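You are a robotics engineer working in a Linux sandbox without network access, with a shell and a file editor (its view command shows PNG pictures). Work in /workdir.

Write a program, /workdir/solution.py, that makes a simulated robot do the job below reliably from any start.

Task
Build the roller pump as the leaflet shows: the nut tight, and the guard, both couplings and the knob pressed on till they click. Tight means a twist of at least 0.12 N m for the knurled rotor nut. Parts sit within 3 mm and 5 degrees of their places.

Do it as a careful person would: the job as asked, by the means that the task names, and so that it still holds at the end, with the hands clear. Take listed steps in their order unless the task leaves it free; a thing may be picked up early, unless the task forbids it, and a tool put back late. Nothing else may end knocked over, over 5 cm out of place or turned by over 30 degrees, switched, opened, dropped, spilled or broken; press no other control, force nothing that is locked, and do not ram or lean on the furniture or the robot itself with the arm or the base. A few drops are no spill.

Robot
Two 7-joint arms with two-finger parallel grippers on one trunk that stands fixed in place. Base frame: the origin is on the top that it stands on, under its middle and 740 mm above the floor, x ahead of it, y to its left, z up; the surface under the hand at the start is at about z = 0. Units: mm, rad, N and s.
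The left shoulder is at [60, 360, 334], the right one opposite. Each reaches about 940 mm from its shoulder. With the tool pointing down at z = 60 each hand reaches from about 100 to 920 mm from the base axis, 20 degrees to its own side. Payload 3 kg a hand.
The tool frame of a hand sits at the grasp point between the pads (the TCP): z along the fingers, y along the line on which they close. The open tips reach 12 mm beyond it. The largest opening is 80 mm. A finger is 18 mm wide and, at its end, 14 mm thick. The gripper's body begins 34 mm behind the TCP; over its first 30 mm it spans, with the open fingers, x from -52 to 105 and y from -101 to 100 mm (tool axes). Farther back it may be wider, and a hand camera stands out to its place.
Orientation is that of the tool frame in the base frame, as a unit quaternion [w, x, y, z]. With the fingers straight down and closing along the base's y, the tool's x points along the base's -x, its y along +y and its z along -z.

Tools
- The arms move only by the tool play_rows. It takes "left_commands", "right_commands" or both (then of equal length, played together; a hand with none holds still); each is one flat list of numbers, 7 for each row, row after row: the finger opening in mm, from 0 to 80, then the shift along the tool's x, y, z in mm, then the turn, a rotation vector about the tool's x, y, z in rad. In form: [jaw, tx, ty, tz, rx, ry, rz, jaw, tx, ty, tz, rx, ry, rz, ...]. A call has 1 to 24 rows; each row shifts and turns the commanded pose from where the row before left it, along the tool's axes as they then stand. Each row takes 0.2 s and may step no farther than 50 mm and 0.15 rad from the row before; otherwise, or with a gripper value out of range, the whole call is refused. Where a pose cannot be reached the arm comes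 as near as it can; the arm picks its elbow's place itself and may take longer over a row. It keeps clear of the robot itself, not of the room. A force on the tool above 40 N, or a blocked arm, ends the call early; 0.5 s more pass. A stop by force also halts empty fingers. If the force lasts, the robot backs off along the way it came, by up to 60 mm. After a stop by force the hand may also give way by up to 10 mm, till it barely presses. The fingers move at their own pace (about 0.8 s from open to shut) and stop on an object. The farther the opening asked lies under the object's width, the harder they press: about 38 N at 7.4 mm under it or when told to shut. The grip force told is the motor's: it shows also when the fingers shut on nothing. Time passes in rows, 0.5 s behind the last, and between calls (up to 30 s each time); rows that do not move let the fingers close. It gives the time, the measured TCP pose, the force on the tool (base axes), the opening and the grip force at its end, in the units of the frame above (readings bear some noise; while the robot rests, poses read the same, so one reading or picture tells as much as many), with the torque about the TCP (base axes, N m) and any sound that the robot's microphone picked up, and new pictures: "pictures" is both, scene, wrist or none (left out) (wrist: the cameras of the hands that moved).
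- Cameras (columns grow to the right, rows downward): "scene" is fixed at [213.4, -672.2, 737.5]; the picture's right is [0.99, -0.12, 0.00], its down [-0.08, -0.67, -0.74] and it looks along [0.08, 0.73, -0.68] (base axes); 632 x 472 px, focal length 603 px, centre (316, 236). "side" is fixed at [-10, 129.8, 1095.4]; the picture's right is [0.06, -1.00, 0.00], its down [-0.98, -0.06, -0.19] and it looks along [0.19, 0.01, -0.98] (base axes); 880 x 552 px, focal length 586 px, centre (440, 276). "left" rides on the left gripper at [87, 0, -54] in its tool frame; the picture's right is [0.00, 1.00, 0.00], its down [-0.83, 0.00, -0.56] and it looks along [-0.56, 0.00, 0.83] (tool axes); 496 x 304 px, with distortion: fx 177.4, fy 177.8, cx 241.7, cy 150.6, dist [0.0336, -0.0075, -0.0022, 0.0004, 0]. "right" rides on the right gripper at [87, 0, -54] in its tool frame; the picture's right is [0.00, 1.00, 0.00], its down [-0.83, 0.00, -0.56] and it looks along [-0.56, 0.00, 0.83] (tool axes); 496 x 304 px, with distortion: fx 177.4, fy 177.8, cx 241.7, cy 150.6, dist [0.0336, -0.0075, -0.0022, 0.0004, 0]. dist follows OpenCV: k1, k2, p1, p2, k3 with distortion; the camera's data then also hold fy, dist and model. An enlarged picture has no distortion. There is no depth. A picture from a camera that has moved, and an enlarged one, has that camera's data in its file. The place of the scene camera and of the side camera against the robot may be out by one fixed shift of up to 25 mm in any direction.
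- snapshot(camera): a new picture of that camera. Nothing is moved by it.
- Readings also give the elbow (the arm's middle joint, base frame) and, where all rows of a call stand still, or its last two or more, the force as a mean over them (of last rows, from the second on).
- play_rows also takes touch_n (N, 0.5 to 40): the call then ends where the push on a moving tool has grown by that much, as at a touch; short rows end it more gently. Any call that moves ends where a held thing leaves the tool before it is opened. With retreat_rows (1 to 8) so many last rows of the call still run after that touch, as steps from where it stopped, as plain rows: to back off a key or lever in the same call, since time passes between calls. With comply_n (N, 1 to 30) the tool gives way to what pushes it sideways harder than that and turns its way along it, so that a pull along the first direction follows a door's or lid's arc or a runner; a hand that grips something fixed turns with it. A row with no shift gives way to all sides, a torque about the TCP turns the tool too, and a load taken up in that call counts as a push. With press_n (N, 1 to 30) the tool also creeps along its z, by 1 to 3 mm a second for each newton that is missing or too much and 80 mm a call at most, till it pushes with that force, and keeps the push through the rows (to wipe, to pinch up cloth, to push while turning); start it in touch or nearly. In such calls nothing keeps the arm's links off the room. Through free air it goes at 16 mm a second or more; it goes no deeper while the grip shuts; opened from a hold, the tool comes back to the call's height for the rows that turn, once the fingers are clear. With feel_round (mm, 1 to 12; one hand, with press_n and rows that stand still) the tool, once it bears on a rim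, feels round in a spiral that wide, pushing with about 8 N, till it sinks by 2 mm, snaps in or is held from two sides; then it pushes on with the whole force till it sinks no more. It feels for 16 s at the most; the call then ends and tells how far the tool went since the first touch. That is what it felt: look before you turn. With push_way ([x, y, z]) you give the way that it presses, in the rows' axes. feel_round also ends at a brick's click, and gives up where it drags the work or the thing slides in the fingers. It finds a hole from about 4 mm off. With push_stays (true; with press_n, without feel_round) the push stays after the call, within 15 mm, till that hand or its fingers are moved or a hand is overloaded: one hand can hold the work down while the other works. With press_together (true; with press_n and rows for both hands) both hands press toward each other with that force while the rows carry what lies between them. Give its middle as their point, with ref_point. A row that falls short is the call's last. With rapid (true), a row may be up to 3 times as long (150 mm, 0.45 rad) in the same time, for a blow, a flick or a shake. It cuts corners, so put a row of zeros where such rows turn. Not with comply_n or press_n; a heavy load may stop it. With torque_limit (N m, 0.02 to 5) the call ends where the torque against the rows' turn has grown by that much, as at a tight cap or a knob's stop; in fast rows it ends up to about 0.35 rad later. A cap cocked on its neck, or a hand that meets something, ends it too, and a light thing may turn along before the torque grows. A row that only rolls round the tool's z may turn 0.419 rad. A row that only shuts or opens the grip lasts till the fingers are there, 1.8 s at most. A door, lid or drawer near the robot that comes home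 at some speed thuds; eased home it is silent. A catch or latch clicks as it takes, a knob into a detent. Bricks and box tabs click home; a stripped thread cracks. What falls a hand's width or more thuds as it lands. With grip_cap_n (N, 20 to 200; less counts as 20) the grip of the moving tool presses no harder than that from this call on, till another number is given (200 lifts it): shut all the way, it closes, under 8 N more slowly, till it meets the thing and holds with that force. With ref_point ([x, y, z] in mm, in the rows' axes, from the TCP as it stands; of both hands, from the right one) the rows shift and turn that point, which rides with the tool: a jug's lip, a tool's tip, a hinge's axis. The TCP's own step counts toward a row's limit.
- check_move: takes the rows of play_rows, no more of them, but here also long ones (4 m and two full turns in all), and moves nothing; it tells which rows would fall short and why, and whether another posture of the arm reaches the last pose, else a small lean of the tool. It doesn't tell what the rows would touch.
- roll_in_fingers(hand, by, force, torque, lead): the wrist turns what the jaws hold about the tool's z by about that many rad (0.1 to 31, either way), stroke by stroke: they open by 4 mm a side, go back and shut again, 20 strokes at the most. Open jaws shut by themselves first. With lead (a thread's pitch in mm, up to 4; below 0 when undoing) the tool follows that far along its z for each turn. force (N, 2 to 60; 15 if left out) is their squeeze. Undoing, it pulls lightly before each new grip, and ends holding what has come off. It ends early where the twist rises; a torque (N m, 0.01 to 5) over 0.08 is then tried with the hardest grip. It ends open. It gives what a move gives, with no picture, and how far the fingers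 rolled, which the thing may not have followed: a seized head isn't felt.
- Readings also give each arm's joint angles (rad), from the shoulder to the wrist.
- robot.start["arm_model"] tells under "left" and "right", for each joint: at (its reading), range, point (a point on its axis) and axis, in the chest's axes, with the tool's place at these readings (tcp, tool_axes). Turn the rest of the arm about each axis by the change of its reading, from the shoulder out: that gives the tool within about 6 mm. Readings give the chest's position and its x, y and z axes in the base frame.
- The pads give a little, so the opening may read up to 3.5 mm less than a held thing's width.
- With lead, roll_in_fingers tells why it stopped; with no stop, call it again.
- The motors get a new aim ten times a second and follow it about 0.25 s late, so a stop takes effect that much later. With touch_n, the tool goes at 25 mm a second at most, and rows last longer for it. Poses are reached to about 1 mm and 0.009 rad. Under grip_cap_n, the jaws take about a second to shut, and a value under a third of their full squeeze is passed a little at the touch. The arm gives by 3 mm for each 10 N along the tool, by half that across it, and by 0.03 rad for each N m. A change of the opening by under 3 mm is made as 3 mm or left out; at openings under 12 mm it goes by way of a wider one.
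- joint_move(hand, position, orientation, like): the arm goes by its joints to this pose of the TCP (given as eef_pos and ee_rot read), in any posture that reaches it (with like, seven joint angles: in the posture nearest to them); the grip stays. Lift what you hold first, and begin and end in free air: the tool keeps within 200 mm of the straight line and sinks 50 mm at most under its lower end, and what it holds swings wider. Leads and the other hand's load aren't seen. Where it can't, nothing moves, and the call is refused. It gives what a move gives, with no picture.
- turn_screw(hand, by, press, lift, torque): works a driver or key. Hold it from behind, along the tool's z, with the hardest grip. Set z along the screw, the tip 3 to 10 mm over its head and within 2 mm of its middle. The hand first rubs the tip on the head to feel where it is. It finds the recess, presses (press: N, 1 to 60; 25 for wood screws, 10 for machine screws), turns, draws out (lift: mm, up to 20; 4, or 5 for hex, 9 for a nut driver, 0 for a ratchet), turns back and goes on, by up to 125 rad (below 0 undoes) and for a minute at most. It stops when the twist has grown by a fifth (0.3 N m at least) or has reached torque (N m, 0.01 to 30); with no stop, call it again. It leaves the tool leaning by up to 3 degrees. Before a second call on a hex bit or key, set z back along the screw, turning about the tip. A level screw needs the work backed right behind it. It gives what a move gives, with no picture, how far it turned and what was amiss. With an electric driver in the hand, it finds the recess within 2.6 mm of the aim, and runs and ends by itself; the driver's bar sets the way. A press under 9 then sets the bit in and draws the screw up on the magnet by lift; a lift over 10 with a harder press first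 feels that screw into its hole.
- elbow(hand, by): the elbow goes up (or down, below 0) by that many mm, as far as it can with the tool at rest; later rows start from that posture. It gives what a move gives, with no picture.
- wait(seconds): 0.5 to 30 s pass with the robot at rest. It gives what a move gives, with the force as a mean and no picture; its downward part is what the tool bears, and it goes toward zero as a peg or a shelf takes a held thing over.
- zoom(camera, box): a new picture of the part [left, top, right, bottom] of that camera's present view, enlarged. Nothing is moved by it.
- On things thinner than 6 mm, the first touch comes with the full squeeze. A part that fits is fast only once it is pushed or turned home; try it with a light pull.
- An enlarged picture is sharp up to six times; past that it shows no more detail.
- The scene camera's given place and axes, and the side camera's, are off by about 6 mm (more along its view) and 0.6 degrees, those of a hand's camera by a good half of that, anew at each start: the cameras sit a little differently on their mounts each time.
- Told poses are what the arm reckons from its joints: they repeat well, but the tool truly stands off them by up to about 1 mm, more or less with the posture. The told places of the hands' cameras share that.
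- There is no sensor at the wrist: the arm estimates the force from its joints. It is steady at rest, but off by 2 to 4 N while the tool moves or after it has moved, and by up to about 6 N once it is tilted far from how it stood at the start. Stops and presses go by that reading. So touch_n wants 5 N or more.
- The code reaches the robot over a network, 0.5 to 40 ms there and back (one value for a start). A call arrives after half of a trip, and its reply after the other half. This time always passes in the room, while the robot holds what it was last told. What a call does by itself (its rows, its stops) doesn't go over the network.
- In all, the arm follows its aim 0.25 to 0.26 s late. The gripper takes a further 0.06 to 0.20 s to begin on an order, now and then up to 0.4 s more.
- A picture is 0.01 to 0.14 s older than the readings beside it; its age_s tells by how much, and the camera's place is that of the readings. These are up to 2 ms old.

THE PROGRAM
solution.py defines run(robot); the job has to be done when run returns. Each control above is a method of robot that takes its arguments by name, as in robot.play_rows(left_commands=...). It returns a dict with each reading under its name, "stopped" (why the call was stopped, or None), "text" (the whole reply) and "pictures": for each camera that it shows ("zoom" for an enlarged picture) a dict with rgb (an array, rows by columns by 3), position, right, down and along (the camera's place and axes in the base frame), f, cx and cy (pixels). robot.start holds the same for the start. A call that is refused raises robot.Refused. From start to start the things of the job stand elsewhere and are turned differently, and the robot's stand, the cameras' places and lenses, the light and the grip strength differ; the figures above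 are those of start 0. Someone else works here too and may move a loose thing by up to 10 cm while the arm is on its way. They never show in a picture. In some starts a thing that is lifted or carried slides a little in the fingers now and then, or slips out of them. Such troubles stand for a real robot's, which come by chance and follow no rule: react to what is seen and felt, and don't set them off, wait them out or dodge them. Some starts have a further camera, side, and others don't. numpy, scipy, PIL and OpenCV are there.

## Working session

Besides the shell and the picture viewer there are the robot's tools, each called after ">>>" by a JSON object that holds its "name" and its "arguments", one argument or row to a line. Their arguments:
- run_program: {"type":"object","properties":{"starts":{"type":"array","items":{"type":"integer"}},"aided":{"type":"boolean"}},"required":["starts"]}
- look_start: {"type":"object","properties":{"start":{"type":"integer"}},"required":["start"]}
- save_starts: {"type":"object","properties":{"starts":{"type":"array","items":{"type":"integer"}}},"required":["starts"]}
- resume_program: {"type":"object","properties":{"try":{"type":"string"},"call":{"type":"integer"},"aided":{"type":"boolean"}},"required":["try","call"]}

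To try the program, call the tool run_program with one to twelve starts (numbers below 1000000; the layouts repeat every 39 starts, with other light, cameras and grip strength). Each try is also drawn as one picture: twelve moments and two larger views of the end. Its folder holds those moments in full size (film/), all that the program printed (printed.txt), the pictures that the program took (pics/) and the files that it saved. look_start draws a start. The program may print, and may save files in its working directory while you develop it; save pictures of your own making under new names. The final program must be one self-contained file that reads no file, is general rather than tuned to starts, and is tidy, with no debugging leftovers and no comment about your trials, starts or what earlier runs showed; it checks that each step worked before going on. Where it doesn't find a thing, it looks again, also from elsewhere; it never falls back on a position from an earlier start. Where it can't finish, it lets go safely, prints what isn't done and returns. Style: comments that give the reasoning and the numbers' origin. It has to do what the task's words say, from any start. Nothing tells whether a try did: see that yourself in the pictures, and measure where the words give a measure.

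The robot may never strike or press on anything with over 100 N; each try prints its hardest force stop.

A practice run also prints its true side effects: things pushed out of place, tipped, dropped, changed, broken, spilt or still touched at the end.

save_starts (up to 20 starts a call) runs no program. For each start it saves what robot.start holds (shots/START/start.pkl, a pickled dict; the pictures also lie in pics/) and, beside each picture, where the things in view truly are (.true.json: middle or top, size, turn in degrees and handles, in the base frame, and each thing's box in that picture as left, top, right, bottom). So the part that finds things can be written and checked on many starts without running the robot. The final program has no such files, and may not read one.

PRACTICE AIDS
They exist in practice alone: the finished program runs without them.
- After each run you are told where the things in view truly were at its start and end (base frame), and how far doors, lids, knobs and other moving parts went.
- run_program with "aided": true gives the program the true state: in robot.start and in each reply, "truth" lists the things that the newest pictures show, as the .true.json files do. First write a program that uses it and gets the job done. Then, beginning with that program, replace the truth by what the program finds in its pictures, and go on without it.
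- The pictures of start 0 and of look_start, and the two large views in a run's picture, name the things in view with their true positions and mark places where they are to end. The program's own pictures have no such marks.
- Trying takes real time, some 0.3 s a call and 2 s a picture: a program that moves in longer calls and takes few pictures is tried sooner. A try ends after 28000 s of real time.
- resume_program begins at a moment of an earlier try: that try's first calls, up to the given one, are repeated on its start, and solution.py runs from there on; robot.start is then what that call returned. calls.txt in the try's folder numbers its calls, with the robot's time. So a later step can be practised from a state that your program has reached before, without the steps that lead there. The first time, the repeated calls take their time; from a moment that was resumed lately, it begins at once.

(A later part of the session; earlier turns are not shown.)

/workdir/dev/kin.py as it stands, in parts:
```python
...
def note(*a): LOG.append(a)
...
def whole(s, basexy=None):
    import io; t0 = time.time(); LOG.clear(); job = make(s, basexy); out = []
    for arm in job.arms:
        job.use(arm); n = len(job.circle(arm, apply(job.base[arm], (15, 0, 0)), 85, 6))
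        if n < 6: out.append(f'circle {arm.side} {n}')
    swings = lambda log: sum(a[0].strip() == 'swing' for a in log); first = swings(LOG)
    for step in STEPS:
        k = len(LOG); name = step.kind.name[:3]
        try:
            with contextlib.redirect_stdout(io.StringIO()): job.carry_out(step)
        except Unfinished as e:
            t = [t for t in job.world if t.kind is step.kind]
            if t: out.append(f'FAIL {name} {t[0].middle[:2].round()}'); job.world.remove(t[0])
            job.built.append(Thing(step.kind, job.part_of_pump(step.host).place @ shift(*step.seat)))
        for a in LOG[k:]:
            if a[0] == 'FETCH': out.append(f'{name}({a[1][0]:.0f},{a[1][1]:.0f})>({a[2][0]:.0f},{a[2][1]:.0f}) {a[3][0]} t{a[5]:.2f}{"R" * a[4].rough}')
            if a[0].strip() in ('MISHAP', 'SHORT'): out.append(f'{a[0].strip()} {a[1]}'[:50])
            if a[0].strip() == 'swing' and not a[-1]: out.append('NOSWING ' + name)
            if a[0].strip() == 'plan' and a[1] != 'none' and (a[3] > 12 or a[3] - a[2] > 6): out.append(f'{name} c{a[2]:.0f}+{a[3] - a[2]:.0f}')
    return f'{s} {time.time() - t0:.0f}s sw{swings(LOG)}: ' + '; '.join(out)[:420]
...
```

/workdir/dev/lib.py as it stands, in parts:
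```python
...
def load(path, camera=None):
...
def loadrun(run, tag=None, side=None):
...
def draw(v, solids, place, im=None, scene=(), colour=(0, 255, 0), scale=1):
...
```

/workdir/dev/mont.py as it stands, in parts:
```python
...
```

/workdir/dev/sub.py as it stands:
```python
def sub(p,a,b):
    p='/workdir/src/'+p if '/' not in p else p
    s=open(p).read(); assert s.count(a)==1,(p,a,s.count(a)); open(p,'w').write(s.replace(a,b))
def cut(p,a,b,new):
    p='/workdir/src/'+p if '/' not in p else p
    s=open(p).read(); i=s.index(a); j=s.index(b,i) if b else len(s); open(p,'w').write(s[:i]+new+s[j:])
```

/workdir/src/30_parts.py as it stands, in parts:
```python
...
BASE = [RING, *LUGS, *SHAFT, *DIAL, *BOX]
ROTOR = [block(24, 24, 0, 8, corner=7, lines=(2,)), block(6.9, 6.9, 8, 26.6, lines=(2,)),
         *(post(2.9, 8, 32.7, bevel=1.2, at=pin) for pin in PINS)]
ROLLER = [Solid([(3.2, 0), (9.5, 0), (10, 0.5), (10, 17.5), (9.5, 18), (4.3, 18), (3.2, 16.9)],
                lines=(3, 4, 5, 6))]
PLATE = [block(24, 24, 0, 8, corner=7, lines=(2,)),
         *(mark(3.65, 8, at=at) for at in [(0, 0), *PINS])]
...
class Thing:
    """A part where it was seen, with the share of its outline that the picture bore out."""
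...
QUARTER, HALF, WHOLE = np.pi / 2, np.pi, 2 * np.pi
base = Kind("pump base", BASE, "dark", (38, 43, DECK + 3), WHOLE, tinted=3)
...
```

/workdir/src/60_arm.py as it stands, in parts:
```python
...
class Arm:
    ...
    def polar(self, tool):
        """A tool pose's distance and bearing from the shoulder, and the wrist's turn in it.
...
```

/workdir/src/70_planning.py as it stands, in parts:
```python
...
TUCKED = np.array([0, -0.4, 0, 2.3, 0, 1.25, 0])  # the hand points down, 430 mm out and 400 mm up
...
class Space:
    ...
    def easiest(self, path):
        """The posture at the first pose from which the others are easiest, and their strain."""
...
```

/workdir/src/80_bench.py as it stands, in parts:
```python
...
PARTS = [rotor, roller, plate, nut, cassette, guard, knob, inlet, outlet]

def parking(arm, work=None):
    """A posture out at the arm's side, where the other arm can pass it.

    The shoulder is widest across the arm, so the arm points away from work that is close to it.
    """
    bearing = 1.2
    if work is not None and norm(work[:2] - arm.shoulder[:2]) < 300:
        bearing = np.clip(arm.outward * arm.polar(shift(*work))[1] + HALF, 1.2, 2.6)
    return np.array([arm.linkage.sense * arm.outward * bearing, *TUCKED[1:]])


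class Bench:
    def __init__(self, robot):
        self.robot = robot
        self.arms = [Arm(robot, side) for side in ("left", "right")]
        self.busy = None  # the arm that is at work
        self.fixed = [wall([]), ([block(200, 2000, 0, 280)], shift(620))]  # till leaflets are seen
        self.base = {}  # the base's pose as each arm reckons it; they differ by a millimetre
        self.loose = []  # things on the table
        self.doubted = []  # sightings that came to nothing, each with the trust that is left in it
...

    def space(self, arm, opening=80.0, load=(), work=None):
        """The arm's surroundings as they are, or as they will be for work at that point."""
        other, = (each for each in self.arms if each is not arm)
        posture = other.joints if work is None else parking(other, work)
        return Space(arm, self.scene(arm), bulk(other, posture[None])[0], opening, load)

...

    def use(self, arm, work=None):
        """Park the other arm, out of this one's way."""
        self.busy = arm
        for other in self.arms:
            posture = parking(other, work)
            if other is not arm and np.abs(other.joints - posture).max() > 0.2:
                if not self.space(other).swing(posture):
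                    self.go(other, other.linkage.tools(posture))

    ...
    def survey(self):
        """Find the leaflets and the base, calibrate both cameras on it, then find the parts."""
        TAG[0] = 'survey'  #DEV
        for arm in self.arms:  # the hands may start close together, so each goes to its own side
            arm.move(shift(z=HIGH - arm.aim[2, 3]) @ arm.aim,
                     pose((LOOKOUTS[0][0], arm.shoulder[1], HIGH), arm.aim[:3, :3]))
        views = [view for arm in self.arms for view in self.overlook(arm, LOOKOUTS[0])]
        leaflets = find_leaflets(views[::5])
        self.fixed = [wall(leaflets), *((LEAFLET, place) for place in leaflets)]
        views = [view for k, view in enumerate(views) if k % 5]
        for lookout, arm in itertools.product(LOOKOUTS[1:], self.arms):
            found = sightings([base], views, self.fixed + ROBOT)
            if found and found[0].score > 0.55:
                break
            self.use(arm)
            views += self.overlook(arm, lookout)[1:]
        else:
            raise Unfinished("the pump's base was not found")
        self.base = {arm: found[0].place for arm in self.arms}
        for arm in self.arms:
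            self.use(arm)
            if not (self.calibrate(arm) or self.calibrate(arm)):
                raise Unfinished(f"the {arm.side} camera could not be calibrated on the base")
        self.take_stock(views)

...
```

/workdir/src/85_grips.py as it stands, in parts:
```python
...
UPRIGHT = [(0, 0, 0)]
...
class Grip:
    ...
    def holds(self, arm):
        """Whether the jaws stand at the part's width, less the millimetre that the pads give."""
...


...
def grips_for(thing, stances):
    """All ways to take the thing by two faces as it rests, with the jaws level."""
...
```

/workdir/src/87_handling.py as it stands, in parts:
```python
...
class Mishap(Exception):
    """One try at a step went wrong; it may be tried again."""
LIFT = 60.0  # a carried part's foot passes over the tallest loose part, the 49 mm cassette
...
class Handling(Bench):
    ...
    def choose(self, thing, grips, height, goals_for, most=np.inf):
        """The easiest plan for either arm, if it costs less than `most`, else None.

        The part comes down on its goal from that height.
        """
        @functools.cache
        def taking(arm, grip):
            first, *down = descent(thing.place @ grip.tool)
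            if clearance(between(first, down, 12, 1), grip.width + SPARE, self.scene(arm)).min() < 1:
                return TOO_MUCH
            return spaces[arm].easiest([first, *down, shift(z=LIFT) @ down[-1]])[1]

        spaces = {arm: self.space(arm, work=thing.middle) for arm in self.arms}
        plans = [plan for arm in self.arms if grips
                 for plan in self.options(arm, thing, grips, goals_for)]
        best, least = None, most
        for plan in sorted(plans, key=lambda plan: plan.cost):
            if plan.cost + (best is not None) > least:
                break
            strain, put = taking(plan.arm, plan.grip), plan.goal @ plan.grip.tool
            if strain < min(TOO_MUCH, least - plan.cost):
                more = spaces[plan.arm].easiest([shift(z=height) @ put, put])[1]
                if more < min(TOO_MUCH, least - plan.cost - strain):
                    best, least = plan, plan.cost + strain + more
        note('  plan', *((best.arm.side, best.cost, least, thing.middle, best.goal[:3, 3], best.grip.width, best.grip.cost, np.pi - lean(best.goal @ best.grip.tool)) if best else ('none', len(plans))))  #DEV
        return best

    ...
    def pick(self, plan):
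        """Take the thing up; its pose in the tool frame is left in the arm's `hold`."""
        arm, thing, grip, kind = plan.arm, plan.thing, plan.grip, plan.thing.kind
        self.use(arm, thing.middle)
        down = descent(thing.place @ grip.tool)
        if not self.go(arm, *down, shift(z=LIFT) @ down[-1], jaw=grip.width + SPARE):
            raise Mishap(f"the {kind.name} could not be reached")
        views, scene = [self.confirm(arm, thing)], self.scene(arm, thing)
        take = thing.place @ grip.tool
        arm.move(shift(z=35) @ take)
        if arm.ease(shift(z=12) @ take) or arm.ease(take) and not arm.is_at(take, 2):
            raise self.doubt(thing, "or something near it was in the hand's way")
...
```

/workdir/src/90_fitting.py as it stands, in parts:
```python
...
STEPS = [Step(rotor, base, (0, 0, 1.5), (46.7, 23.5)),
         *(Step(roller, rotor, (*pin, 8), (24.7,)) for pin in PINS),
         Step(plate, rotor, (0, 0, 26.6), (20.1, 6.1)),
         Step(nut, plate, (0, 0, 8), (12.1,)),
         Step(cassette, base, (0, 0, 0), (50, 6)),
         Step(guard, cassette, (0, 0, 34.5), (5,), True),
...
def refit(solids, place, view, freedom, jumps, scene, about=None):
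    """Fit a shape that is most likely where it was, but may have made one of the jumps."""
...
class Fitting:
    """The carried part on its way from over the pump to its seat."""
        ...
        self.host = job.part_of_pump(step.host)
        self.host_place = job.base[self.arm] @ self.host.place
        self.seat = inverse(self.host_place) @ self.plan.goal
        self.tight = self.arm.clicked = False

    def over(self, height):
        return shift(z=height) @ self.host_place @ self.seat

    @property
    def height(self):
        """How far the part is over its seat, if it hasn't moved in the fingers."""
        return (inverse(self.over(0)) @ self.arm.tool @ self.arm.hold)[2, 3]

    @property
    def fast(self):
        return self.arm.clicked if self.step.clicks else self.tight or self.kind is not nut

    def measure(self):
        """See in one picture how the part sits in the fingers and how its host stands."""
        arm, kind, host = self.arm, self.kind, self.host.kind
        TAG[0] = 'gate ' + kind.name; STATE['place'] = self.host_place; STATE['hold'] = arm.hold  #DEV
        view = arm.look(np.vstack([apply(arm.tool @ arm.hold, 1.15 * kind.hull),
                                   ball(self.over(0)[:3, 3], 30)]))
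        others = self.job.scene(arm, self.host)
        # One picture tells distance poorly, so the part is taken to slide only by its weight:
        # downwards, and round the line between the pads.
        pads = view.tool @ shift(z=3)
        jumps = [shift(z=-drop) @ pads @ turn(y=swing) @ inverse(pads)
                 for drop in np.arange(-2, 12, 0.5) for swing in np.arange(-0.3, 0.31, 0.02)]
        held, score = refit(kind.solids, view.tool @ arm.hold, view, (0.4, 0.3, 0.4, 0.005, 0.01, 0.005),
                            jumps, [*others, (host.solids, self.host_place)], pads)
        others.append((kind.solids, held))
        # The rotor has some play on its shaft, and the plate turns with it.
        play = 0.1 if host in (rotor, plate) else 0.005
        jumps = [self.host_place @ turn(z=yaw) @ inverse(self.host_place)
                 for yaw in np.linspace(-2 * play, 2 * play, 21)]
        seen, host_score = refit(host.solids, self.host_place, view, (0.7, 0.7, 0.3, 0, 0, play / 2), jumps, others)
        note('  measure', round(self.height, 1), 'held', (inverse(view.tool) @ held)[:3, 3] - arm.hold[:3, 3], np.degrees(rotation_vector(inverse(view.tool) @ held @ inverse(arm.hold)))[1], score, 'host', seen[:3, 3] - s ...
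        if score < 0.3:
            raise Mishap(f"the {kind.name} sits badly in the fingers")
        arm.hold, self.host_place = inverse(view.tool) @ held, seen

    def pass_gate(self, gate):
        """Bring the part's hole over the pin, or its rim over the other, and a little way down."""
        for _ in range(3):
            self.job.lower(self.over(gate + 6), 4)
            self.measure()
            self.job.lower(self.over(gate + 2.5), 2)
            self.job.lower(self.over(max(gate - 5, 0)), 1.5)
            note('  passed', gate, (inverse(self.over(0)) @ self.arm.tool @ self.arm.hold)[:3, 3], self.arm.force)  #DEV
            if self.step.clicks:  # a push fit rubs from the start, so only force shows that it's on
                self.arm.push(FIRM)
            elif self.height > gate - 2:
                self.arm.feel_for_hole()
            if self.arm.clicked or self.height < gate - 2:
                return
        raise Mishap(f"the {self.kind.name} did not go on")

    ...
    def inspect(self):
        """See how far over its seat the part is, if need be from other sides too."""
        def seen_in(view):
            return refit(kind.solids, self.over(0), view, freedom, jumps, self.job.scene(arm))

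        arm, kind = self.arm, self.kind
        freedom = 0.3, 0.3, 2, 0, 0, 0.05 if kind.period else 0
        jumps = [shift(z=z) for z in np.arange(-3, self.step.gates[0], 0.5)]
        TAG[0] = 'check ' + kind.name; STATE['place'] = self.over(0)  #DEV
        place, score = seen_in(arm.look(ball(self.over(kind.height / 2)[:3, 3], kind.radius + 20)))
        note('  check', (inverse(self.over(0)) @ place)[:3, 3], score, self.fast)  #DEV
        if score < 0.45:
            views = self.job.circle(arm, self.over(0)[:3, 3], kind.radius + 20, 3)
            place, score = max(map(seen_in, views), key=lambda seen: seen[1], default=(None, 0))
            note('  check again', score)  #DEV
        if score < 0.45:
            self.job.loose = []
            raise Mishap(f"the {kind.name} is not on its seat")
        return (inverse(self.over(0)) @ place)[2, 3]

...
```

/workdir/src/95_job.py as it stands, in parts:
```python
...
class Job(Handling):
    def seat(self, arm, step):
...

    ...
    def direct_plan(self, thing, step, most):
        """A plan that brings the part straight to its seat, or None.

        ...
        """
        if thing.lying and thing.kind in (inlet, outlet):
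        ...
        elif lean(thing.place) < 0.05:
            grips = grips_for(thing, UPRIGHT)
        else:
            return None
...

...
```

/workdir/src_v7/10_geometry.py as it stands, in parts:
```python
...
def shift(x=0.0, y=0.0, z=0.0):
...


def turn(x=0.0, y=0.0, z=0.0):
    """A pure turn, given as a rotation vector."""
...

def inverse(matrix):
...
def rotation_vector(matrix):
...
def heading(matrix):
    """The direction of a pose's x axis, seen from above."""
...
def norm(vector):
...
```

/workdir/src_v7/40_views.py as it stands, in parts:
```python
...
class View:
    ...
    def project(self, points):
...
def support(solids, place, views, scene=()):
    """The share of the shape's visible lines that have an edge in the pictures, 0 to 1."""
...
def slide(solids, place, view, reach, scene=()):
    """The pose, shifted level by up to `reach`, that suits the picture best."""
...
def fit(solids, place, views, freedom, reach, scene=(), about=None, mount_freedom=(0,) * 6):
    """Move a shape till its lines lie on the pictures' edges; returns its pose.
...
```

View /workdir/view/m.png

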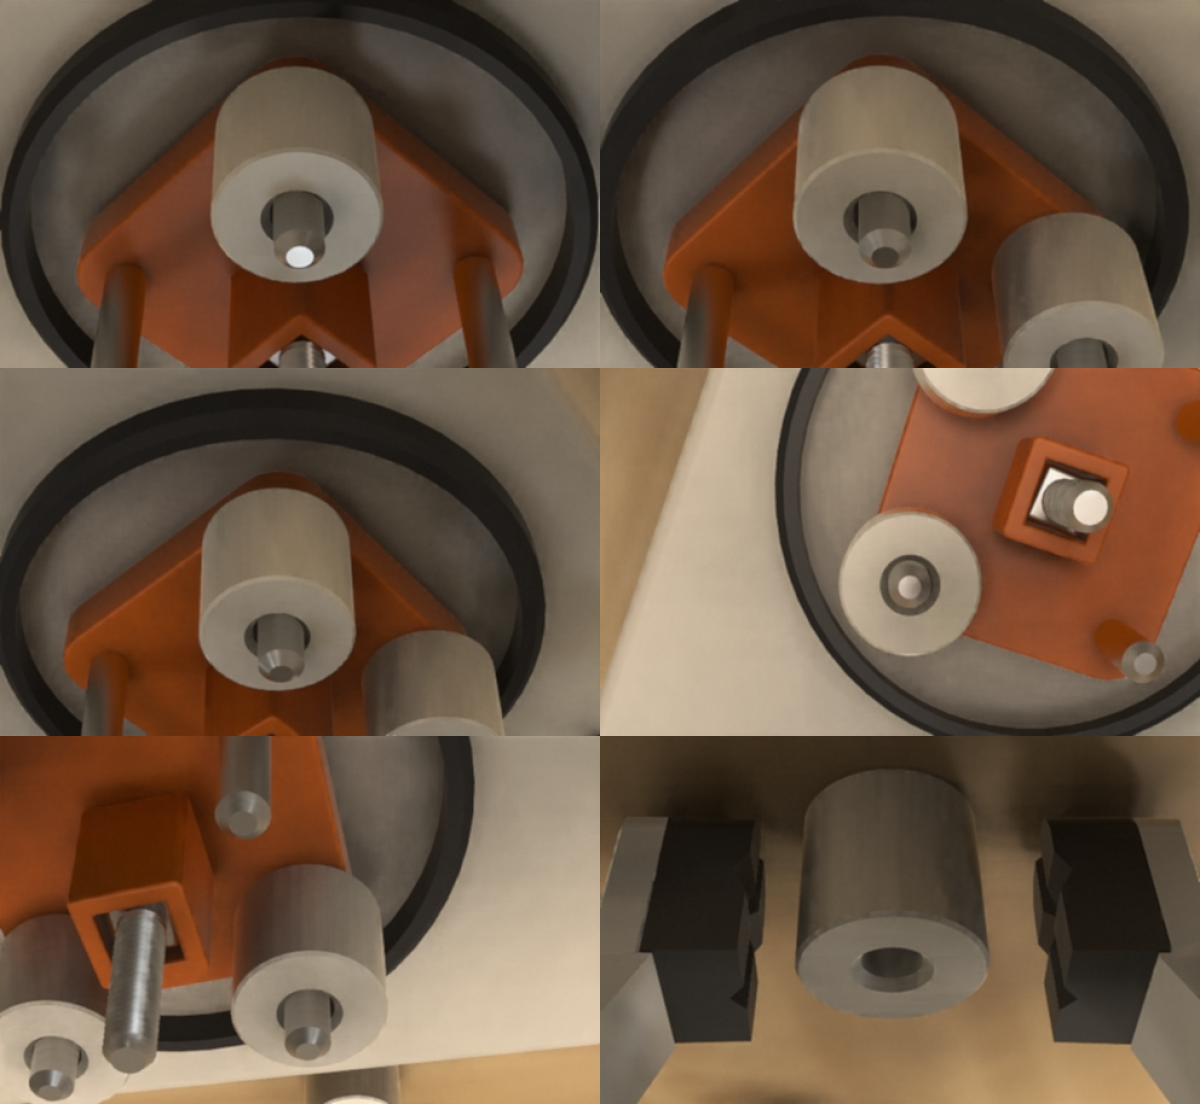

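```bash
cd /workdir && cat > /tmp/t14.py <<'E'
exec(open('/workdir/dev/lib.py').read())
for n in (55,60,61,62,63):
    v=load(f'/workdir/runs/046_start16/v{n:03d}.pkl'); p=v.d['place']; q=fit(ROLLER,slide(ROLLER,p,v,4),[v],(2,2,0.3,0,0,0),1)
    print(n,(q-p)[:3,3],support(ROLLER,p,[v]),support(ROLLER,q,[v]))
E
python3 /tmp/t14.py;  cut -c1-170 runs/046_start25/log.txt | grep -v "swing \|hop off\|  go \|plan\|hover\|down \|gripped\|push" | sed -n '/\] rotor/,/\] cassette/p'
```

```text
55 [0.18 0.1  0.09] 0.4939489686755133 0.6387975385545638
60 [-0.73  1.25  0.06] 0.1425892027626319 0.5381988925529972
61 [-0.61  1.02  0.07] 0.13393231566603053 0.5653444502413604
62 [-1.59  1.5   0.04] 0.04269962142865498 0.6935029343717042
63 [-2.53  1.83  0.01] 0.0601148437667312 0.7579885697352927
[103s v22] rotor
[130s v23]   flipped 0.17
[141s v25]   measure 64.80 held [-0.23 -0.05 -0.13] -0.02 0.85 host [0.4  0.01 0.01] -0.00 0.82
[143s v26]   measure 52.40 held [-0.11 -0.02 -0.03] -0.08 0.85 host [ 0.13 -0.04  0.01] 0.00 0.85
[145s v26]   passed 46.70 [ 0.52 -0.22 41.37] [ 0.   1.  -2.1]
[147s v27]   measure 29.20 held [-0.07 -0.02 -0.05] -0.05 0.82 host [-0.15  0.15  0.  ] 0.00 0.90
[150s v27]   passed 23.50 [-0.1  -0.4  18.51] [-2.   1.  -1.4]
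[159s v27]   pressed [-0.19 -0.56  0.32] [-3.2  1.2  1.8]
[163s v28]   check [ 0.18 -0.05  0.21] 0.69 True
[163s v28] roller
[181s v31]   measure 42.80 held [ 0.06 -0.   -0.04] 0.03 0.70 host [ 0.66 -0.38 -0.03] -0.17 0.73
[184s v32]   measure 30.60 held [ 0.06 -0.01 -0.03] 0.04 0.72 host [-0.46 -0.19  0.06] 0.22 0.67
[189s v32]     #133 play_rows [293.2, -212.1, 93.7] stop 6 (left hand): touch
[189s v32]   passed 24.70 [ 0.74  0.14 22.92] [ 0.2 -0.7  0.5]
[195s v32]     #134 play_rows [293.3, -211.3, 71.0] the left tool went since the first touch: [-0.3, 0.8, -22.2] | stop 5 (left hand): it sank and bears again, or is held
[207s v32]   pressed [1.24 0.31 0.52] [0.1 0.6 2.9]
[210s v33]   check [ 0.96 -0.51  0.48] 0.59 True
[210s v33] roller
[271s v35] roller
[307s v45] loose kno346,-469:1.00 pla213,120:1.00 gua219,-438:1.00 nut439,-60:0.97 cas403,-251:0.90 rol370,-11:0.89 rol377,-98:0.84 rol266,33:0.83 rol434,341:0.60 rol295,
[334s v48]   measure 42.90 held [ 0.06 -0.   -0.01] -0.04 0.64 host [ 0.41  0.28 -0.  ] -2.46 0.59
[336s v49]   measure 30.90 held [ 0.08 -0.02 -0.02] -0.01 0.68 host [ 0.13 -0.09  0.02] -0.19 0.64
[339s v49]   passed 24.70 [ 0.05  0.52 19.33] [-0.5  0.  -0.7]
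[352s v49]   pressed [-0.97  1.96  0.43] [ 0.   0.7 -1.1]
[357s v50]   check [-0.21  0.12 -0.7 ] 0.15 True
[368s v53]   check again 0.71
[368s v53] roller
[384s v56]   measure 43.60 held [ 0.08 -0.02 -0.02] -0.04 0.66 host [-0.28  0.4   0.01] 2.13 0.72
[387s v57]   measure 30.20 held [ 0.07  0.02 -0.06] -0.03 0.69 host [-0.3   0.28  0.02] 0.34 0.77
[390s v57]   passed 24.70 [-0.27  0.02 19.68] [-0.5 -2.  -1. ]
[408s v57]   pressed [-1.28  0.39  0.09] [ 1.2 -0.4  0. ]
[412s v58]   check [-0.27  0.51  1.03] 0.63 True
[412s v58] roller
[426s v61]   measure 43.20 held [ 0.02  0.   -0.05] -0.07 0.66 host [-0.63 -0.24  0.02] -1.24 0.71
[428s v62]   measure 30.80 held [ 0.04 -0.02 -0.03] -0.08 0.65 host [-0.04 -0.   -0.  ] -0.02 0.78
[431s v62]   passed 24.70 [ 0.51  0.09 20.83] [-2.8  0.1 -0.7]
[449s v62]   pressed [ 1.12 -0.59 -0.27] [ 0.9 -1.2 -0.8]
[452s v63]   check [ 0.45 -0.28 -0.34] 0.19 True
[467s v66]   check again 0.71
[487s v66]   pressed [1.13 0.43 2.46] [-0.1  0.8  7.5]
[493s v67]   check [0.32 0.04 0.21] 0.72 True
[493s v67] plate
[530s v69]     #321 play_rows [339.4, 120.0, 15.5] stop 9 (left hand): touch
[533s v69] plate
[562s v79] loose kno346,-469:1.00 gua219,-438:1.00 nut439,-60:0.97 pla341,124:0.97 cas403,-252:0.90 nut287,485:0.70 kno277,279L:0.55 out132,-470L:0.54 nut367,-249L:0.53 n
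[597s v82]   measure 37.70 held [ 0.16  0.   -0.01] -0.05 0.94 host [0.46 0.17 0.  ] -1.51 0.70
[601s v83]   measure 25.90 held [ 0.11  0.02 -0.05] -0.07 0.95 host [0.24 0.04 0.01] -0.20 0.59
[607s v83]   passed 20.10 [-0.19  0.71 14.64] [-0.5 -0.5 -1.7]
[610s v84]   measure 12.00 held [ 0.09 -0.01 -0.08] 0.08 0.92 host [-0.1  0.1  0. ] 0.77 0.59
[614s v84]   passed 6.10 [-0.28  0.1   1.52] [ 0.3 -0.9 -0.3]
[630s v84]   pressed [-0.58 -0.91 -0.18] [ 1.7 -0.8  2.2]
[633s v85]   check [-0.11 -0.16  0.5 ] 0.90 True
[633s v85] nut
[637s v86]   flipped 0.39
[648s v88]   measure 29.40 held [-0.06 -0.   -0.  ] 0.05 0.65 host [-0.21 -0.53 -0.04] -0.20 0.86
[650s v89]   measure 18.10 held [-0.04  0.01 -0.  ] 0.04 0.64 host [-0.04 -0.53 -0.02] 0.15 0.93
[655s v89]     #393 play_rows [275.5, -229.2, 108.7] stop 5 (left hand): touch
[655s v89]   passed 12.10 [ 0.1  -0.18 11.3 ] [-0.1 -0.2  0.5]
[662s v89]     #394 play_rows [275.9, -227.9, 103.3] the left tool went since the first touch: [0.2, 1.3, -4.9] | stop 5 (left hand): it sank and bears again, or is held 
[666s v89]     #396 play_rows [275.9, -227.9, 103.3] stop 3 (left hand): touch
[676s v89]   pressed [-0.22  1.16  5.9 ] [-0.3  0.3  2.2]
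[755s v89]     #402 roll_in_fingers [275.9, -228.0, 99.4] fingers rolled: 18.675 | strokes: 7
[755s v89]   rolled [0.   1.07 2.01] 36.00 [-0.17, -0.09, 0.08]
[834s v89]     #403 roll_in_fingers [276.0, -227.6, 96.5] fingers rolled: 15.708 | strokes: 6
[834s v89]   rolled [-0.37  1.32 -0.89] 36.00 [-0.09, -0.02, 0.12]
[896s v89]     #404 roll_in_fingers [275.5, -228.1, 95.2] fingers rolled: 3.211 | strokes: 4 | stopped: the twist at the wrist rose to the torque asked for
[896s v89]   rolled [-0.41  0.5  -2.19] 36.20 [0.06, 0.02, 0.01]
[901s v90]   check [ 0.01  0.05 -0.84] 0.68 True
[901s v90] cassette
```

```bash
cd /workdir && cat > /tmp/t14.py <<'E'
exec(open('/workdir/dev/lib.py').read())
st=pickle.load(open('/workdir/runs/046_start25/state08.pkl','rb')); print([np.degrees(heading(b)) for b in st['base']],[b[:3,3] for b in st['base']])
ims=[]
for v in loadrun('046_start25')[83:113]:
    B=st['base'][v.d['side']=='right']; p=B@shift(z=28.1)
    if not v.holds(v.project(p[:3,3])): continue
    c=[fit(PLATE,p@turn(z=a),[v],(.7,.7,.3,0,0,.05),1.5) for a in (-.1,-.05,0,.05,.1)]; s=[support(PLATE,q,[v]) for q in c]; q=c[np.argmax(s)]
    print(v.path[-8:-4],v.d['tag'],'%.1f %.2f'%(np.degrees(heading(inverse(B)@q)),max(s)))
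E
python3 /tmp/t14.py; grep -h "" runs/046_start25/log.txt | sed -n '/\] cassette/,/\] knob/p' | grep "measure\|passed\|pressed\|check\|#" | cut -c1-150
```

```text
[np.float64(-89.39584202371982), np.float64(-89.87390883209001)] [array([ 275.72, -228.32,   46.23]), array([ 275.36, -228.1 ,   45.94])]
v084 gate plate -3.5 0.03
v085 check plate -0.3 0.95
v088 gate nut -0.1 0.83
v089 gate nut -0.3 0.76
v090 check nut 5.9 0.84
v093 gate cassette 5.9 0.83
v094 gate cassette 5.4 0.83
v095 gate cassette 5.6 0.90
v096 check cassette 5.9 0.85
v099 seek 5.7 0.22
v104 seek 5.8 0.52
v105 seek 5.9 0.84
v106 seek 5.9 0.83
v111 gate guard 5.8 0.70
v112 gate guard 5.7 0.63
v113 check guard 5.7 0.74
[920s v93]   measure 68.70 held [-0.18 -0.09 -0.02] -0.11 0.60 host [-0.11 -0.01 -0.03] -0.00 0.82
[923s v94]   measure 55.30 held [-0.08 -0.06 -0.  ] -0.06 0.60 host [-0.03  0.19 -0.03] 0.00 0.82
[926s v94]   passed 50 [-0.71  0.32 45.15] [-1.4  0.3 -1.4]
[930s v95]   measure 12.30 held [ 0.06 -0.07  0.01] -0.02 0.57 host [ 0.02 -0.08 -0.05] -0.00 0.62
[934s v95]   passed 6 [-0.05 -0.11  0.78] [-2.3  0.1 -1.8]
[947s v95]   pressed [ 0.05  0.39 -0.18] [-3.3 -0.8 -1.2]
[950s v96]   check [-0.03  0.1  -0.98] 0.72 True
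[1046s v111]   measure 22.80 held [ 0.37 -0.07 -0.09] -0.10 0.85 host [ 0.92  0.97 -0.06] -0.02 0.60
[1049s v112]   measure 11.40 held [ 0.07  0.   -0.05] -0.00 0.83 host [ 0.11  0.11 -0.05] -0.02 0.50
[1052s v112]   passed 5 [-0.06 -0.25  2.02] [-0.3  0.8  4.7]
[1066s v112]     #517 play_rows [276.7, -228.8, 102.9] heard: snap
[1071s v113]   check [ 0.2  -0.39  1.62] 0.82 True
```

```bash
cd /workdir && cat > /tmp/t14.py <<'E'
exec(open('/workdir/dev/lib.py').read())
for run in sorted(os.listdir('runs')):
    f=f'runs/{run}/state07.pkl'
    if not os.path.exists(f): continue
    st=pickle.load(open(f,'rb')); out=[]
    for v in loadrun(run):
        if v.d['tag'] not in ('check plate','gate nut','check nut','check guard'): continue
        B=st['base'][v.d['side']=='right']; p=B@shift(z=28.1)
        c=[fit(PLATE,p@turn(z=a),[v],(.7,.7,.3,0,0,.05),1.5) for a in (-.1,-.05,0,.05,.1)]; s=[support(PLATE,q,[v]) for q in c]; q=c[np.argmax(s)]
        out.append('%s %.1f'%(v.d['tag'][0]+v.d['tag'].split()[1][0],np.degrees(heading(inverse(B)@q))))
    z=[l.split('rolled [')[1].split(']')[0].split()[-1] for l in open(f'runs/{run}/log.txt') if '  rolled [' in l]
    if out: print(run,*out,'z',*z)
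E
python3 /tmp/t14.py
```

```text
024_start18 cp -2.6 gn -2.6 gn -2.6 cn -2.5 z 3.15 1.45 1.65
025_start18 cg -2.3 z
030_start40 cp 1.3 gn 1.5 gn 1.2 cn 1.3 cg 0.9 z 5.68 3.88 4.18
030_start50 cp 4.1 gn 4.1 gn 3.7 cn 4.0 cg 4.1 z 7.42 4.22 3.42
034_start37 cp 0.2 gn 0.0 gn -0.0 cn 0.1 cg 0.2 z 3.01 0.91 -0.08
035_start15 cp 0.2 gn -0.0 gn 0.0 cn 0.1 cg 0.4 z 4.07 0.57 -0.43
035_start2 cp 0.3 gn 0.5 gn 0.3 cn 0.3 cn 0.3 cn 0.3 cn 0.2 cg 0.5 z 2.58 -0.33
035_start20 cp -0.1 gn 0.0 gn -0.1 cn -0.1 cg 0.3 cg 0.5 cg 0.4 cg 0.5 z 4.42 3.41 1.48 1.76 -0.01 0.73
035_start30 cp 0.4 gn 0.3 gn 0.1 cn 0.2 cg -0.0 z 2.54 0.64 0.24
035_start38 cp -0.0 gn -0.2 gn -0.2 cn -0.1 cg 0.2 z 1.75 0.05 -0.96
035_start46 cp -0.1 gn -0.1 gn -0.0 cn 0.0 cg 0.5 z 3.14 -0.96 -1.65
035_start5 cp 0.1 gn 0.1 gn -0.0 cn 0.0 cg -0.2 z 2.91 -0.09 -1.39
035_start50 cp -0.2 gn -0.1 gn -0.2 cn -0.3 cg -0.1 z 2.82 -0.58 -1.28
040_start2 cp 0.3 gn 0.3 gn 0.2 cn 0.2 cg -0.2 z 4.66 3.36 3.56
040_start4 cp -0.0 gn -0.2 gn -0.1 cn 0.1 cg -0.1 z 3.06 0.56 -0.94
041_start23 cp 0.0 gn 0.1 gn -0.0 cn 0.1 cg -0.3 z 1.69 -0.81 -0.
046_start25 cp -0.3 gn -0.1 gn -0.3 cn 5.9 cg 5.7 z 2.01 -0.89 -2.19
```

```bash
cd /workdir && export OMP_NUM_THREADS=1 && python3 - <<'E'
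exec(open('dev/sub.py').read())
cut('80_bench.py','def parking(arm','class Bench','''def parking(arm, work=()):
    """A posture out at the arm's side, where the other arm can pass it on its way to work.

    The shoulder is widest across the arm, so the arm points away from a place of work close by.
    """
    distance, bearing, _ = min((arm.polar(place) for place in work), default=(np.inf, 0, 0))
    bearing = np.clip(arm.outward * bearing + HALF, 1.2, 2.6) if distance < 300 else 1.2
    return np.array([arm.linkage.sense * arm.outward * bearing, *TUCKED[1:]])


''')
sub('80_bench.py','''load=(), work=None):
        """The arm's surroundings as they are, or as they will be for work at that point."""''','''load=(), work=()):
        """The arm's surroundings as they are, or as they will be for work at those places."""''')
sub('80_bench.py','posture = other.joints if work is None else parking(other, work)','posture = parking(other, work) if work else other.joints')
sub('80_bench.py','def use(self, arm, work=None):','def use(self, arm, *work):')
sub('80_bench.py','''            self.use(arm)
            if not (self.calibrate''','''            self.use(arm, self.base[arm])
            if not (self.calibrate''')
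sub('87_handling.py','''            return spaces[arm].easiest([first, *down, shift(z=LIFT) @ down[-1]])[1]

        spaces = {arm: self.space(arm, work=thing.middle) for arm in self.arms}
''','''            space = self.space(arm, work=[thing.place])
            return space.easiest([first, *down, shift(z=LIFT) @ down[-1]])[1]

''')
sub('87_handling.py','''                more = spaces[plan.arm].easiest([shift(z=height) @ put, put])[1]
''','''                space = self.space(plan.arm, work=[thing.place, plan.goal])
                more = space.easiest([shift(z=height) @ put, put])[1]
''')
sub('87_handling.py','self.use(arm, thing.middle)','self.use(arm, thing.place, plan.goal)')
sub('/workdir/dev/kin.py','job.use(arm); n =','job.use(arm, job.base[arm]); n =')
# nut taken higher
sub('95_job.py','''            grips = grips_for(thing, UPRIGHT)
''','''            # The fingers follow the nut down its thread, and must not come to drag the plate round.
            grips = grips_for(thing, [(0, 0, 3)] if thing.kind is nut else UPRIGHT)
''')
# host refit shared by measure and inspect
cut('90_fitting.py','''        others.append((kind.solids, held))''','''    def pass_gate''','''        note('  measure', round(self.height, 1), 'held', (inverse(view.tool) @ held)[:3, 3] - arm.hold[:3, 3], np.degrees(rotation_vector(inverse(view.tool) @ held @ inverse(arm.hold)))[1], score)  #DEV
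        if score < 0.3:
            raise Mishap(f"the {kind.name} sits badly in the fingers")
        arm.hold = inverse(view.tool) @ held
        self.see_host(view, held)

    def see_host(self, view, place):
        """Correct the host's pose from a view that has the part at that place."""
        host, scene = self.host.kind, self.job.scene(self.arm, self.host)
        # The rotor has 7 degrees of play either way on its shaft, and the plate turns with it.
        play = 0.12 if host in (rotor, plate) else 0.005
        jumps = [self.host_place @ turn(z=yaw) @ inverse(self.host_place)
                 for yaw in np.linspace(-2 * play, 2 * play, 25)]
        before = self.host_place  #DEV
        self.host_place, score = refit(host.solids, self.host_place, view, (0.7, 0.7, 0.3, 0, 0, play / 2),  #DEV self.host_place, _ = refit(host.solids, self.host_place, view, (0.7, 0.7, 0.3, 0, 0, play / 2),
                                   jumps, [*scene, (self.kind.solids, place)])
        note('  host', self.host_place[:3, 3] - before[:3, 3], np.degrees(heading(inverse(before) @ self.host_place)), np.degrees(heading(inverse(self.job.base[self.arm]) @ self.host_place)), score)  #DEV

''')
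sub('90_fitting.py','''        others = self.job.scene(arm, self.host)
''','''        scene = [*self.job.scene(arm, self.host), (self.host.kind.solids, self.host_place)]
''')
sub('90_fitting.py','arm, kind, host = self.arm, self.kind, self.host.kind','arm, kind = self.arm, self.kind')
sub('90_fitting.py','jumps, [*others, (host.solids, self.host_place)], pads)','jumps, scene, pads)')
sub('90_fitting.py','''        def seen_in(view):
''','''        def seen_in(view):
            if self.host.kind is rotor:  # opening fingers may have turned it
                self.see_host(view, self.over(0))
''')
E
sed -n '/def inspect/,/def regrip/p' src/90_fitting.py
```

```text
    def inspect(self):
        """See how far over its seat the part is, if need be from other sides too."""
        def seen_in(view):
            if self.host.kind is rotor:  # opening fingers may have turned it
                self.see_host(view, self.over(0))
            return refit(kind.solids, self.over(0), view, freedom, jumps, self.job.scene(arm))

        arm, kind = self.arm, self.kind
        freedom = 0.3, 0.3, 2, 0, 0, 0.05 if kind.period else 0
        jumps = [shift(z=z) for z in np.arange(-3, self.step.gates[0], 0.5)]
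        TAG[0] = 'check ' + kind.name; STATE['place'] = self.over(0)  #DEV
        place, score = seen_in(arm.look(ball(self.over(kind.height / 2)[:3, 3], kind.radius + 20)))
        note('  check', (inverse(self.over(0)) @ place)[:3, 3], score, self.fast)  #DEV
        if score < 0.45:
            views = self.job.circle(arm, self.over(0)[:3, 3], kind.radius + 20, 3)
            place, score = max(map(seen_in, views), key=lambda seen: seen[1], default=(None, 0))
            note('  check again', score)  #DEV
        if score < 0.45:
            self.job.loose = []
            raise Mishap(f"the {kind.name} is not on its seat")
        return (inverse(self.over(0)) @ place)[2, 3]

    def regrip(self, height):
```

```bash
cd /workdir && export OMP_NUM_THREADS=1 && python3 - <<'E'
exec(open('dev/sub.py').read())
sub('90_fitting.py','''        scene = [*self.job.scene(arm, self.host), (self.host.kind.solids, self.host_place)]
''','')
sub('90_fitting.py','jumps, scene, pads)','jumps, self.scene, pads)')
sub('90_fitting.py','jumps, self.job.scene(arm))','jumps, self.scene)')
sub('90_fitting.py','''    @property
    def height(self):''','''    @property
    def scene(self):
        return [*self.job.scene(self.arm, self.host), (self.host.kind.solids, self.host_place)]

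    @property
    def height(self):''')
E
cat > /tmp/t15.py <<'E'
exec(open('/workdir/dev/lib.py').read())
import types
for run in ('046_start16','046_start25','041_start23','041_start8'):
  for k in range(1,5):
    if not os.path.exists(f'runs/{run}/state{k:02d}.pkl'): continue
    st=pickle.load(open(f'runs/{run}/state{k:02d}.pkl','rb')); kinds={x.name:x for x in [base,*PARTS]}
    built=[Thing(kinds[n],p,s) for n,p,s in st['built']]; out=[]
    for v in loadrun(run,'check roller'):
        B=st['base'][v.d['side']=='right']; seat=B@built[1].place@shift(*STEPS[k].seat)
        if norm(seat[:3,3]-v.d['place'][:3,3])>6: continue
        f=Fitting.__new__(Fitting); f.kind=roller; f.arm=0; f.host=built[1]; f.seat=shift(*STEPS[k].seat)
        f.job=types.SimpleNamespace(scene=lambda a,*w:[(t.kind.solids,B@t.place) for t in built if t not in w])
        P=v.d['place']; yaw=heading(B@built[1].place); f.host_place=B@built[1].place
        f.see_host(v,f.over(0)); p,s=refit(ROLLER,f.over(0),v,(.3,.3,2,0,0,0),[shift(z=z) for z in np.arange(-3,24.7,.5)],f.scene)
        out.append('%s y%.1f h%.1f s%.2f'%(v.path[-7:-4],np.degrees(heading(inverse(B)@f.host_place)),(inverse(f.over(0))@p)[2,3],s))
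    print(run,k,*out[:8],sep=' | ')
E
python3 /tmp/t15.py
```

```text
046_start16 | 1 | 055 y2.2 h0.4 s0.77
046_start16 | 2 | 060 y-1.1 h-0.1 s0.46 | 061 y-0.6 h-0.3 s0.51 | 062 y4.3 h0.8 s0.72 | 063 y4.5 h-0.1 s0.79 | 078 y3.7 h1.8 s0.02 | 079 y-1.9 h18.0 s0.49 | 080 y2.4 h1.6 s0.07
046_start25 | 1 | 033 y87.5 h1.3 s0.77
046_start25 | 2 | 050 y90.1 h-0.8 s0.46 | 051 y90.2 h-0.7 s0.56 | 052 y90.2 h1.3 s0.75 | 053 y90.4 h0.6 s0.79
046_start25 | 3 | 058 y88.4 h0.7 s0.63
046_start25 | 4 | 063 y84.8 h0.5 s0.76 | 064 y84.8 h0.2 s0.67 | 065 y84.7 h1.2 s0.73 | 066 y84.8 h0.1 s0.83 | 067 y87.1 h0.6 s0.81
041_start23 | 1 | 033 y87.7 h0.9 s0.80
041_start23 | 2 | 049 y88.9 h0.8 s0.86
041_start23 | 3 | 066 y88.8 h0.8 s0.66
041_start23 | 4 | 301 y91.7 h0.6 s0.91
041_start8 | 1 | 033 y178.7 h0.3 s0.87
041_start8 | 2 | 038 y-179.4 h0.8 s0.76
041_start8 | 3 | 043 y179.8 h0.9 s0.87
041_start8 | 4 | 048 y-179.9 h0.5 s0.85
```

```bash
cd /workdir && export OMP_NUM_THREADS=1 && cat > /tmp/t16.py <<'E'
exec(open('/workdir/dev/lib.py').read())
st=pickle.load(open('runs/046_start16/state02.pkl','rb')); B=st['base'][1]; R=B@st['built'][1][1]; ims=[]
print(np.degrees(heading(inverse(B)@R)), st['built'][1][1][:3,3])
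for n in (58,59,60,62):
    v=load(f'runs/046_start16/v{n:03d}.pkl'); sc=[(BASE,B),(ROLLER,R@shift(17,17,8))]
    out=[]
    for a in range(-6,8):
        H=B@shift(z=1.5)@turn(z=np.radians(a)); s2=[(BASE,B),(ROLLER,H@shift(17,17,8))]+([(ROLLER,H@shift(-17,17,8))] if n>59 else [(ROLLER,v.tool@v.d['hold'])])
        Q=fit(ROTOR,H,[v],(.7,.7,.3,0,0,.001),1.5,s2); out.append((support(ROTOR,Q,[v],s2),a,Q,s2))
    print(n,*['%d:%.2f'%(o[1],o[0]) for o in out]); s,a,Q,s2=max(out,key=lambda o:o[0]); print('   ',(inverse(B)@Q)[:3,3])
    ims.append(cv2.resize(draw(v,ROTOR,Q,scene=s2,scale=2),(700,430),interpolation=cv2.INTER_AREA))
cv2.imwrite('view/m.png',np.vstack([np.hstack(ims[k:k+2]) for k in (0,2)]))
E
python3 /tmp/t16.py
```

```text
0.39454323453216467 [-0.92 -0.39  1.64]
58 -6:0.12 -5:0.15 -4:0.18 -3:0.22 -2:0.27 -1:0.37 0:0.51 1:0.63 2:0.71 3:0.55 4:0.47 5:0.39 6:0.31 7:0.26
    [0.59 0.77 1.44]
59 -6:0.11 -5:0.12 -4:0.16 -3:0.21 -2:0.24 -1:0.34 0:0.40 1:0.56 2:0.62 3:0.47 4:0.41 5:0.32 6:0.27 7:0.24
    [0.83 0.51 1.54]
60 -6:0.09 -5:0.09 -4:0.24 -3:0.24 -2:0.26 -1:0.29 0:0.33 1:0.39 2:0.45 3:0.53 4:0.56 5:0.52 6:0.46 7:0.38
    [0.54 0.79 1.35]
62 -6:0.13 -5:0.17 -4:0.17 -3:0.19 -2:0.22 -1:0.26 0:0.31 1:0.38 2:0.47 3:0.61 4:0.89 5:0.82 6:0.56 7:0.41
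    [ 0.34 -0.04  1.54]
```

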